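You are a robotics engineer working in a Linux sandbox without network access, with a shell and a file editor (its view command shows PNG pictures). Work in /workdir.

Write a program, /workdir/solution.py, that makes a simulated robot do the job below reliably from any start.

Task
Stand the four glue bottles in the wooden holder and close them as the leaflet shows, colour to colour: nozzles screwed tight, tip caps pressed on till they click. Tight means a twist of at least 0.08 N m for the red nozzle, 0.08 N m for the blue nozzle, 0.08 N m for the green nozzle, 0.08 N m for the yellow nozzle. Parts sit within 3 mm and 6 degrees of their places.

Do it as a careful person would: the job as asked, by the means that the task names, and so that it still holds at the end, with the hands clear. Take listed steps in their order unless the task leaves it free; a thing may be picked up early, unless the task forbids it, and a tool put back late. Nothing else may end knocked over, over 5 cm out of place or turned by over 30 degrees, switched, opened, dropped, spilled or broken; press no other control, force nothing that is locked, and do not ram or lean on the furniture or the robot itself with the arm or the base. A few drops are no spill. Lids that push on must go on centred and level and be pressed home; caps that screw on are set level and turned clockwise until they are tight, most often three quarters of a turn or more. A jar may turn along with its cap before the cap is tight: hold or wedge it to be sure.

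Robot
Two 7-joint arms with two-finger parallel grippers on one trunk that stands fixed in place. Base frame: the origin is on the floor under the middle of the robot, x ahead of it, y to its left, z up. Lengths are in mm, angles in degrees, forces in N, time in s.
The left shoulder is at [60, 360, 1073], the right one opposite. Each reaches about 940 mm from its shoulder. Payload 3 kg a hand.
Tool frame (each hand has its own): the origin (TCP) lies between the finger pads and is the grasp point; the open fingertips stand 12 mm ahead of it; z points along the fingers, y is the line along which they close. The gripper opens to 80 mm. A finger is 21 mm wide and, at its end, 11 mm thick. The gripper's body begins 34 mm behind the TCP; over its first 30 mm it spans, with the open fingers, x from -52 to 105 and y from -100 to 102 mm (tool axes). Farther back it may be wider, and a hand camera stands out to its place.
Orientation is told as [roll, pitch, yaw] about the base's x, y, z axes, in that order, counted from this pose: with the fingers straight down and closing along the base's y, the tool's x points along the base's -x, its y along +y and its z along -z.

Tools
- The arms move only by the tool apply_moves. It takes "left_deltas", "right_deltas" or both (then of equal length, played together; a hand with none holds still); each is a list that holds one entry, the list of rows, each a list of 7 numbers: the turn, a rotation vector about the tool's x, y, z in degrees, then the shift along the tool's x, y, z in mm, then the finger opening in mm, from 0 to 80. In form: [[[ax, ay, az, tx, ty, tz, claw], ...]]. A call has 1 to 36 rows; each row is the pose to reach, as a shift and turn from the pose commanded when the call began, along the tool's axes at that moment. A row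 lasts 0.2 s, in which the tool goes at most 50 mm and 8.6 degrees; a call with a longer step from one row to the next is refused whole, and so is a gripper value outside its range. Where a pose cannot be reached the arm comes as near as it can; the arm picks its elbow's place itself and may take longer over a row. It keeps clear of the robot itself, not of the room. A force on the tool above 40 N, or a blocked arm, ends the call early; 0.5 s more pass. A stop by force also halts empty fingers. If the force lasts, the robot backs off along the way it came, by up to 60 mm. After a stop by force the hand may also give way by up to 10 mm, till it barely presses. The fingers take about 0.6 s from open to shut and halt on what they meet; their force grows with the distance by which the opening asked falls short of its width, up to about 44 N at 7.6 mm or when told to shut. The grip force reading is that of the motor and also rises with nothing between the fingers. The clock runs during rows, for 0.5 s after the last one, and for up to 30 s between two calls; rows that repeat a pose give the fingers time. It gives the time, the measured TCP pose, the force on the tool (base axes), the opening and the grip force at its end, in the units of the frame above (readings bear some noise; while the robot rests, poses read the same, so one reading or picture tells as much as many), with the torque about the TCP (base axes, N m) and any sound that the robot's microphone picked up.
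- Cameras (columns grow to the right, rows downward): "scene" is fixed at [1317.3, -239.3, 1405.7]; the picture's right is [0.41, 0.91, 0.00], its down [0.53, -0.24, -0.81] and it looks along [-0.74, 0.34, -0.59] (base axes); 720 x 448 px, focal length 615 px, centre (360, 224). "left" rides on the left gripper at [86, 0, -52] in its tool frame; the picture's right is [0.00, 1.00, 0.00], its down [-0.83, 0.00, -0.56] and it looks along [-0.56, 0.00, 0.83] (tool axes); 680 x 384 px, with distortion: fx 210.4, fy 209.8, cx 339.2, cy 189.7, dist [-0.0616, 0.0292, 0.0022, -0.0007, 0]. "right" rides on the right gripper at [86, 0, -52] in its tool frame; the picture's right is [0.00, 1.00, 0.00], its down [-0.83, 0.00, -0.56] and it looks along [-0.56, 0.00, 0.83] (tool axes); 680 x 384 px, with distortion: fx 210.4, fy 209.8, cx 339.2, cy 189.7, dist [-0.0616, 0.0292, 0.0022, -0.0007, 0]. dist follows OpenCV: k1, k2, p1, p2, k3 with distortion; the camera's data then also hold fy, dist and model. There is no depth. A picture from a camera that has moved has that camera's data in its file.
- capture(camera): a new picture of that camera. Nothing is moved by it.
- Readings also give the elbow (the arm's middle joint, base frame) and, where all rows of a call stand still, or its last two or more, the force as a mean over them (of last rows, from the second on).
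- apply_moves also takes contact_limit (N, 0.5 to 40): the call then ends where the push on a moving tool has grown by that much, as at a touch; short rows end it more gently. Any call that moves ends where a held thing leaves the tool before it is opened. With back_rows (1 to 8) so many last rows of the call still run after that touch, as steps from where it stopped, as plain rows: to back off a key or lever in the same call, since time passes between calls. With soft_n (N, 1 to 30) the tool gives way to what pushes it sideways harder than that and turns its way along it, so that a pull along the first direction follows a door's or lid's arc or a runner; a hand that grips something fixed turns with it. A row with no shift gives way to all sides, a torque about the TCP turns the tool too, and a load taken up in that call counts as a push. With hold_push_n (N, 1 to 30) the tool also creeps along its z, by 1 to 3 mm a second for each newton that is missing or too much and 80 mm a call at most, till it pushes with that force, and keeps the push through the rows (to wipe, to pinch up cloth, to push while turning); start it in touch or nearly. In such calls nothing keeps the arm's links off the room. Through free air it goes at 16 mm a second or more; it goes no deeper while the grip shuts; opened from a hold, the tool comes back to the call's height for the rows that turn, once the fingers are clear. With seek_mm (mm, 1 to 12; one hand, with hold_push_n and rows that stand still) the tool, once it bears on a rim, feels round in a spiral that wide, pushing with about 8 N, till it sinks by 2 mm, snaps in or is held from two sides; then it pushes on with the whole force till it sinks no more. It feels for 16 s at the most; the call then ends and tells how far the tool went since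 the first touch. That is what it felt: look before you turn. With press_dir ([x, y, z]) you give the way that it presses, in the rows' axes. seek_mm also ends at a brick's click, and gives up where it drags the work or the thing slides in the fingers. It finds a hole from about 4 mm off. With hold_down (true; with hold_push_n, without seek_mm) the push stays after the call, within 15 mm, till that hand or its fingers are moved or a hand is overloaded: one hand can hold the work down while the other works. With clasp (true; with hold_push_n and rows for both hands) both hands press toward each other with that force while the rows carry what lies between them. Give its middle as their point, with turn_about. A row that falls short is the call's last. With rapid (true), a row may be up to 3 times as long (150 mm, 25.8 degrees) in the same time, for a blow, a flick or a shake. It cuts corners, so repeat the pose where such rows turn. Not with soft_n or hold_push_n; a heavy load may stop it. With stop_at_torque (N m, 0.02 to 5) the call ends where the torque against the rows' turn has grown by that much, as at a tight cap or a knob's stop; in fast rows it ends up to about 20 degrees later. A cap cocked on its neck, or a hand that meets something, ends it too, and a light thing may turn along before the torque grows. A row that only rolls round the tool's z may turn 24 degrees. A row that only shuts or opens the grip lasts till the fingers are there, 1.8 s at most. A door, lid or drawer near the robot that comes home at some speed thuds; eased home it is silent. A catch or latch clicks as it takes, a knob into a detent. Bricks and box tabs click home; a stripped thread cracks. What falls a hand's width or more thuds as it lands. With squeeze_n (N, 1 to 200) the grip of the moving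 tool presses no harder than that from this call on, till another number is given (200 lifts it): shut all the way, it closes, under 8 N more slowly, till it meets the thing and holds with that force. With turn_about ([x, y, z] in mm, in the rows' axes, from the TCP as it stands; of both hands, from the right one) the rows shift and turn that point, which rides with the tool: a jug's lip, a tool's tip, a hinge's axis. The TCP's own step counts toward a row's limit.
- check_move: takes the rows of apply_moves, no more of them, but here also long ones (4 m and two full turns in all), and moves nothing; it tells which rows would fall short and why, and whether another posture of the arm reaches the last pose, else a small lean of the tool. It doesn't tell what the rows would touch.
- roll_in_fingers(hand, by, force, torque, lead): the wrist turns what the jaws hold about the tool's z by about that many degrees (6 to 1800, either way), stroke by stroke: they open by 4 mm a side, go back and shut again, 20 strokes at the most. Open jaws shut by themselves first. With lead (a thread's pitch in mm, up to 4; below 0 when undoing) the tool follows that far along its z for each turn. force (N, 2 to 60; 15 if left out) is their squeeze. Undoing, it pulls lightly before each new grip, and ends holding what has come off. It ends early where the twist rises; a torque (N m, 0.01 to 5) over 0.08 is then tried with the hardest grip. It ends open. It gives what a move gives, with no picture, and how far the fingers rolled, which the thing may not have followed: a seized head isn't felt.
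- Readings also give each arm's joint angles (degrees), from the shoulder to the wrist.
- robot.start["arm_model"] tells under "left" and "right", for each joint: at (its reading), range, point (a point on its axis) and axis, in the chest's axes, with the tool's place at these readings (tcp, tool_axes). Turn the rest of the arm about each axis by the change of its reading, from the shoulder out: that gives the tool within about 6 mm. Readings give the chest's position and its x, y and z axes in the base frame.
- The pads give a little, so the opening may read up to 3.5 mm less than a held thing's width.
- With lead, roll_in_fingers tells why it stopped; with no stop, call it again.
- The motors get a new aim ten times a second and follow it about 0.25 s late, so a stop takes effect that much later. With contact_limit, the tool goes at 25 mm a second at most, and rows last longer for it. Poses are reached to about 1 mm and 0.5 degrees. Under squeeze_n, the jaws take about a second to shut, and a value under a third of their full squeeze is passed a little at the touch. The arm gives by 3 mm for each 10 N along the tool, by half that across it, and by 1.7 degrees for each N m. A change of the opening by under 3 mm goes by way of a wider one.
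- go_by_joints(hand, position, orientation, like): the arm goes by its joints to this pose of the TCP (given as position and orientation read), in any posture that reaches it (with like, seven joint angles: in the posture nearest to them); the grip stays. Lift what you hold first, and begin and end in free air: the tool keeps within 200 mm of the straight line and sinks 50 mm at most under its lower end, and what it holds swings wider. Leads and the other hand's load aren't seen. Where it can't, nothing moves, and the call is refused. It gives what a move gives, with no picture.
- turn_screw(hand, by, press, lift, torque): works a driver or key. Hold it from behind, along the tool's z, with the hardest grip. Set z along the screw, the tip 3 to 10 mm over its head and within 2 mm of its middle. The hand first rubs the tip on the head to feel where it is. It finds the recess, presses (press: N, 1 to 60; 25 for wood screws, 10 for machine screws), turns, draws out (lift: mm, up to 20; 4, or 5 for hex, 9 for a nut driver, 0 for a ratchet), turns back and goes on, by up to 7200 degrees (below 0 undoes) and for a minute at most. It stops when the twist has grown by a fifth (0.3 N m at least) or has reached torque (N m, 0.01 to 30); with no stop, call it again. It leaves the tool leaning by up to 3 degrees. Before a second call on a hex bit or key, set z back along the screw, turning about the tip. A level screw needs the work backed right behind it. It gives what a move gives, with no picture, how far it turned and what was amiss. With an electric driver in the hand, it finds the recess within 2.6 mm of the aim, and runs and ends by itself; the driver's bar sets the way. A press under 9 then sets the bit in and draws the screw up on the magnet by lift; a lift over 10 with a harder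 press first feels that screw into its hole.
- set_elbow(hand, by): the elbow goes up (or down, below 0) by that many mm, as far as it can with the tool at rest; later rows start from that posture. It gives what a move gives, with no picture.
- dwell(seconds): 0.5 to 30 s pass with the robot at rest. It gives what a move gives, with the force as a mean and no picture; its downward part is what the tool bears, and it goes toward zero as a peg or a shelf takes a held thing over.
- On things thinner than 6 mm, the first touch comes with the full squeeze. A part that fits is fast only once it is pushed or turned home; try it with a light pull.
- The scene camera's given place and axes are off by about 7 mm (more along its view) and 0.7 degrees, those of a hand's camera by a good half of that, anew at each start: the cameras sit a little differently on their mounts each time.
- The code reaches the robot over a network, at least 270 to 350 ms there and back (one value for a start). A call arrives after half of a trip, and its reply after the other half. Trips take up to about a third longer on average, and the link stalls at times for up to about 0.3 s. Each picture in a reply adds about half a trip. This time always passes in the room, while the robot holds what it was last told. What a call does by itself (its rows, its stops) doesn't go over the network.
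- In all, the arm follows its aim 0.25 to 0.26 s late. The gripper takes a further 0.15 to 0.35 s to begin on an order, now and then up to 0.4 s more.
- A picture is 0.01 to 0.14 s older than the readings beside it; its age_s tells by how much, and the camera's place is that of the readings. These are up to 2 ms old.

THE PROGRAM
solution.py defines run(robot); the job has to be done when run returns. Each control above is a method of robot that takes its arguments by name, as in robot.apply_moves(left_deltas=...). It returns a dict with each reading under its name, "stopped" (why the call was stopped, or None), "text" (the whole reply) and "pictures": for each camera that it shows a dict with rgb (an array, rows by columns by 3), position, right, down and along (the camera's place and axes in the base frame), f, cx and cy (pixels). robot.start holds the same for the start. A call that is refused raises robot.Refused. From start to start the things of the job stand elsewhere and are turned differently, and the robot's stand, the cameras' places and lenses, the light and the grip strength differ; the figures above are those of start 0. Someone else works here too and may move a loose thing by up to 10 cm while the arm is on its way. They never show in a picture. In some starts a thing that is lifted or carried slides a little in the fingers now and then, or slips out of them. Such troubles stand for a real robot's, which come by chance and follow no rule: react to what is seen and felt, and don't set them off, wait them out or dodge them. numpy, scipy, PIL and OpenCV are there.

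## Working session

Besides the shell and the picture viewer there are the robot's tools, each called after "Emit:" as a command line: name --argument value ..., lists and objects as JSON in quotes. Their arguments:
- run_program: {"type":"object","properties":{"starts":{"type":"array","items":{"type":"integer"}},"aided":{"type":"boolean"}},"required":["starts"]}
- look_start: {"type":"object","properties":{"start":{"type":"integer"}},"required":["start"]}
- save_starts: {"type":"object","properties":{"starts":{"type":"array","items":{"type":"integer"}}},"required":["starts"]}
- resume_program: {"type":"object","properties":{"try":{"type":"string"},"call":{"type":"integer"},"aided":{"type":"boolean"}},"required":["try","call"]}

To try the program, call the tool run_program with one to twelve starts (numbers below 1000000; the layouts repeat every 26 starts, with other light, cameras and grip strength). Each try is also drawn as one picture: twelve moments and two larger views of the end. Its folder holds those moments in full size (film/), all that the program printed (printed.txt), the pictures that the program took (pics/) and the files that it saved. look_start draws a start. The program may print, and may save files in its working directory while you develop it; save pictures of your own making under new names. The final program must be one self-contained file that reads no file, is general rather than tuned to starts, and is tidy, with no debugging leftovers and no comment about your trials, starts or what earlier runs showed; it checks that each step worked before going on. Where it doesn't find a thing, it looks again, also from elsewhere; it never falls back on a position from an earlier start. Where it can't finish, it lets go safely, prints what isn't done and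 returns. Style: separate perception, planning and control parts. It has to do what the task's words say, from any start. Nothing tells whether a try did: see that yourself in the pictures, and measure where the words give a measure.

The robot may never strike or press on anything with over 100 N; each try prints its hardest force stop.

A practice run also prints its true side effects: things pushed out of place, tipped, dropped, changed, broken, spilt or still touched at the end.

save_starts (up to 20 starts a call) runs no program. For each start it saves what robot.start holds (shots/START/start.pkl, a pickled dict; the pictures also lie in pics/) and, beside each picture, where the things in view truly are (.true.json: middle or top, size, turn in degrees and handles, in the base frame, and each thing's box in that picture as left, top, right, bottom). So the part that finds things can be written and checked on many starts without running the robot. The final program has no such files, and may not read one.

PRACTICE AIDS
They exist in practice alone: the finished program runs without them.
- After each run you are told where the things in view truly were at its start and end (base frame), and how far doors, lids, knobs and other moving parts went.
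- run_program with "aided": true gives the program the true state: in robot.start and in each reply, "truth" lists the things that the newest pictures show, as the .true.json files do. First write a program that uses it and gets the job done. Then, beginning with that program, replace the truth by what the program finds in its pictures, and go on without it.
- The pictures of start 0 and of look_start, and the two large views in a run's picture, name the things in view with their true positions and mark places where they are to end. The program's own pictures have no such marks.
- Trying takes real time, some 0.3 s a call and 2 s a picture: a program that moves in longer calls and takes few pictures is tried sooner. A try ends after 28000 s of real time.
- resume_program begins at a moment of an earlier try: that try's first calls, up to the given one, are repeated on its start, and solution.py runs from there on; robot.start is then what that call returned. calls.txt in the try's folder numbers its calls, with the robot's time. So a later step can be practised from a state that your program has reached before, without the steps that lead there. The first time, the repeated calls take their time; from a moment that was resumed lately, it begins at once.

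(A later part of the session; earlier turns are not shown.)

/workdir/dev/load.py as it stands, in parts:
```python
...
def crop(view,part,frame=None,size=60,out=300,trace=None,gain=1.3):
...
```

View /workdir/runs/047_start160/film.png

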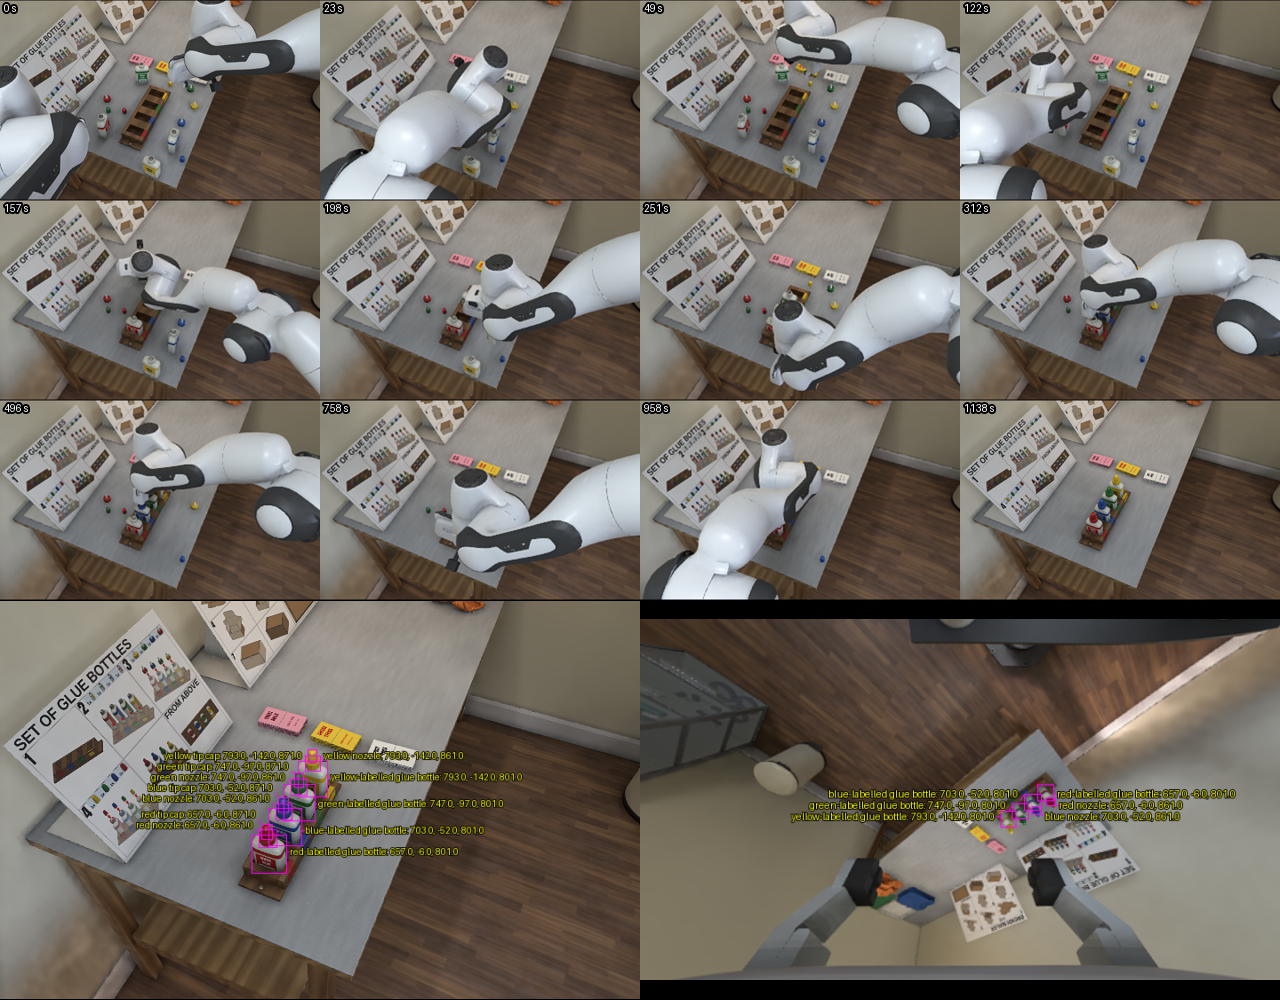

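```bash
cd /workdir; grep -n "is not as expected" -B26 -A8 solution.py; grep -n "did not close on\|met something over" -B8 -A3 solution.py; ls runs/047_start161/pics | wc -l; ls runs/047_start161/pics | tail -40 | tr '\n' ' '; echo; ls runs/047_start160/pics | grep png | tr '\n' ' '
```

```text
2106-            else:
2107-                self.bring(hover)
2108-            view = arm.look()
2109-            held = self.scene.in_hand(load.part, load.held, view) if load.gripped else None
2110-            if held is None:
2111-                raise Trouble(f"the {load.part} is not properly between the fingers")
2112-            slid, load.held = (load.held.inverse @ held).change, held
2113-            if np.linalg.norm(slid[3:5]) < 5 and np.linalg.norm(slid[:3]) < 8:
2114-                return view, seat
2115-        raise Trouble(f"the {load.part} keeps moving in the fingers")
2116-
2117-    def pose_for(self, seat):
2118-        """The hand's pose, nearest to its present one, that puts the load on the seat."""
2119-        load, here = self.load, self.load.arm.pose
2120-        return min(placings(load.part.shape, load.held, seat), key=lambda pose: abs(wrap(pose.yaw - here.yaw)))
2121-
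2122-    def set_on(self):
2123-        """Sets the load on its seat and keeps hold of it."""
2124-        load, arm, part, scene = self.load, self.load.arm, self.load.part, self.scene
2125-        depth, arm.sounds, seat = RIM[part.shape] - SET[part.shape], "", None
2126-        for nudge in NUDGES:
2127-            view, _ = self.offer([scene.seat(part, SET)], depth)
2128-            measured = scene.measure_seat(part, view)
2129-            # A seat that is gone after a try has come up with the part, and has to go back down with it.
2130-            caught, seat = measured is None, measured or seat
2131-            if seat is None:
2132:                raise Trouble(f"the seat of the {part} is not as expected")
2133-            pose = self.pose_for(seat)
2134-            pose = pose.shifted(turn("z", pose.yaw) @ (*nudge, 0.0) * (not caught))
2135-            arm.settle(pose.shifted((depth + 4.0) * UP), 0.5)
2136-            arm.lower(pose.p[2] - 7.0, 1.5, TOUCH)
2137-            load.check()
2138-            if "snap" in arm.sounds or load.frame.p[2] - seat.p[2] < SEATED[part.shape] + 2.5 * caught:
2139-                part.frame, part.placed = seat, True
2140-                return
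2067-                self.grip(move.arm, part, grasp)
2068-                return move.seats
2069-        raise Trouble(f"the {part} does not stay where it was seen")
2070-
2071-    def grip(self, arm, part, grasp):
2072-        """From just above the part: down round it, shut the fingers, and lift."""
2073-        arm.settle(grasp.pose.shifted((LOOK_HEIGHT - 8) * UP), 1.2)
2074-        if arm.lower(grasp.pose.p[2], 3.0, TOUCH) and arm.tool.p[2] > grasp.pose.p[2] + 2.5:
2075:            raise Trouble(f"the hand met something over the {part}")
2076-        held = arm.tool.inverse @ part.frame
2077-        arm.jaws(0.0, squeeze_n=SQUEEZE[part.shape])
2078-        off_centre = held((0.0, 0.0, held.inverse.p[2]))[1]
2079-        self.load = Load(arm, part, held.shifted((0.0, -off_centre, 0.0)), grasp)
2080-        part.forget()
2081-        if not self.load.gripped:
2082-            self.load = None
2083-            arm.jaws(grasp.opening)
2084:            raise Trouble(f"the fingers did not close on the {part}")
2085-        arm.rise(20.0, step=8.0)
2086-
2087-    def choose_seat(self, seats):
126
257_left.json 257_left.png 265_left.json 265_left.png 274_left.json 274_left.png 279_right.json 279_right.png 287_right.json 287_right.png 298_right.json 298_right.png 302_right.json 302_right.png 315_left.json 315_left.png 319_left.json 319_left.png 322_left.json 322_left.png 325_left.json 325_left.png 329_left.json 329_left.png 338_left.json 338_left.png 345_left.json 345_left.png 349_left.json 349_left.png 358_left.json 358_left.png 365_left.json 365_left.png 369_left.json 369_left.png 373_left.json 373_left.png 376_left.json 376_left.png 
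000_left.png 000_right.png 000_scene.png 008_left.png 010_left.png 013_left.png 015_left.png 018_left.png 020_left.png 027_right.png 029_right.png 032_right.png 035_right.png 037_right.png 040_right.png 051_left.png 062_left.png 068_left.png 074_right.png 084_right.png 091_right.png 096_right.png 106_right.png 112_right.png 119_right.png 129_right.png 133_right.png 144_right.png 150_right.png 155_right.png 164_right.png 177_right.png 185_right.png 189_right.png 198_right.png 211_right.png 218_right.png 222_right.png 231_right.png 239_right.png 249_right.png 254_left.png 261_left.png 265_left.png 268_left.png 271_left.png 276_left.png 284_left.png 289_left.png 300_right.png 304_right.png 307_right.png 310_right.png 315_right.png 323_right.png 335_right.png 344_right.png 348_right.png 356_right.png 361_right.png 364_right.png 367_right.png 372_left.png 380_left.png 391_left.png 396_right.png 404_right.png 411_right.png 416_left.png 424_left.png 431_left.png 436_left.png 444_left.png 454_left.png 459_right.png 464_right.png 467_right.png 
```

```bash
cd /workdir; ls runs/047_start161/pics | grep png | tail -24 | tr '\n' ' '; python - <<'E'
from PIL import Image, ImageDraw
def sheet(run,names,out):
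    W,H=510,288
    S=Image.new("RGB",(W*3,H*((len(names)+2)//3)))
    for i,n in enumerate(names):
        im=Image.open(f"runs/{run}/pics/{n}.png").convert("RGB").crop((85,0,595,288))
        ImageDraw.Draw(im).text((4,4),n,fill=(255,255,0))
        S.paste(im,(W*(i%3),H*(i//3)))
    S.save(out)
sheet("047_start161",["298_right","302_right","315_left","319_left","322_left","325_left","329_left","338_left","345_left"],"/tmp/s161.png")
sheet("047_start160",["254_left","261_left","265_left","276_left","284_left","289_left","300_right","315_right","323_right","335_right","344_right","348_right"],"/tmp/s160.png")
E
```

```text
228_left.png 237_left.png 245_left.png 253_left.png 257_left.png 265_left.png 274_left.png 279_right.png 287_right.png 298_right.png 302_right.png 315_left.png 319_left.png 322_left.png 325_left.png 329_left.png 338_left.png 345_left.png 349_left.png 358_left.png 365_left.png 369_left.png 373_left.png 376_left.png 
```

View /tmp/s161.png

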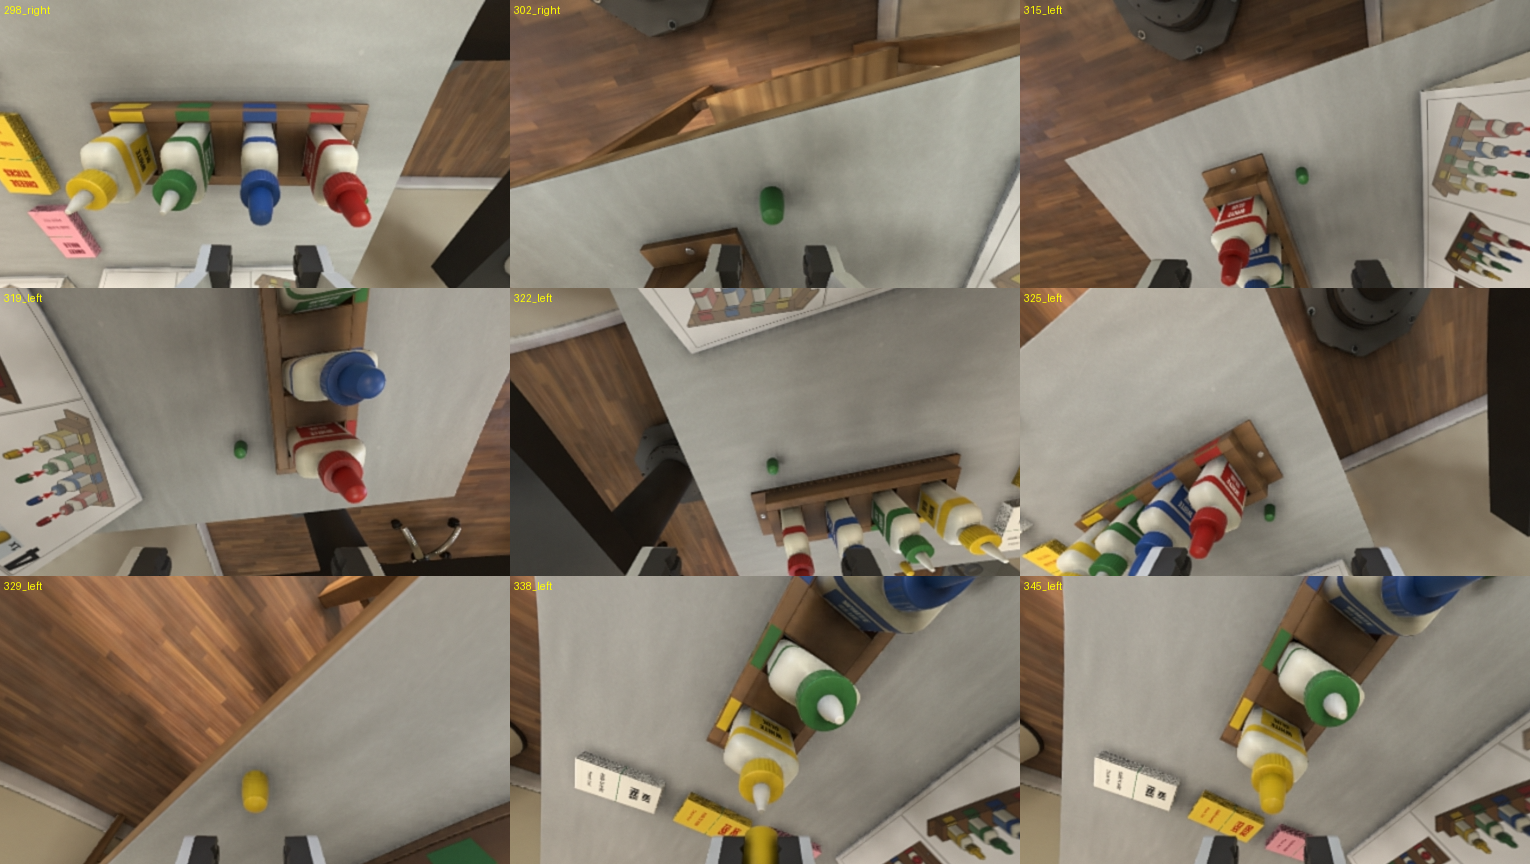

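View /tmp/s160.png

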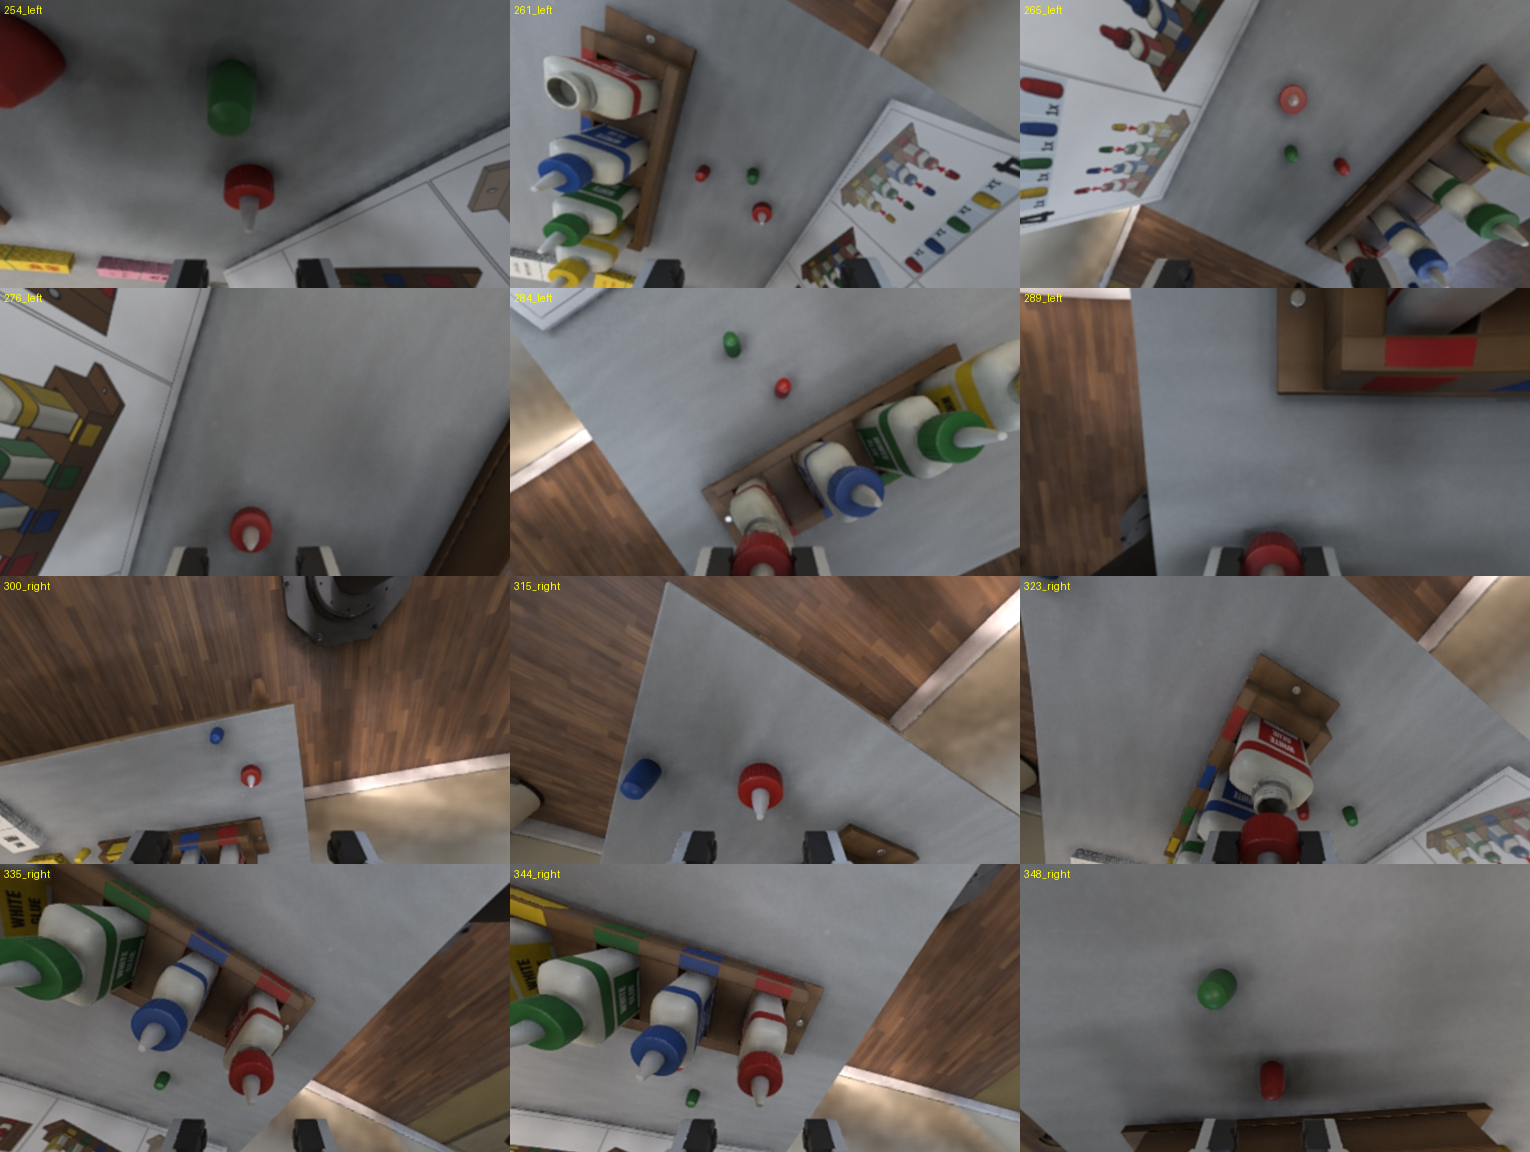

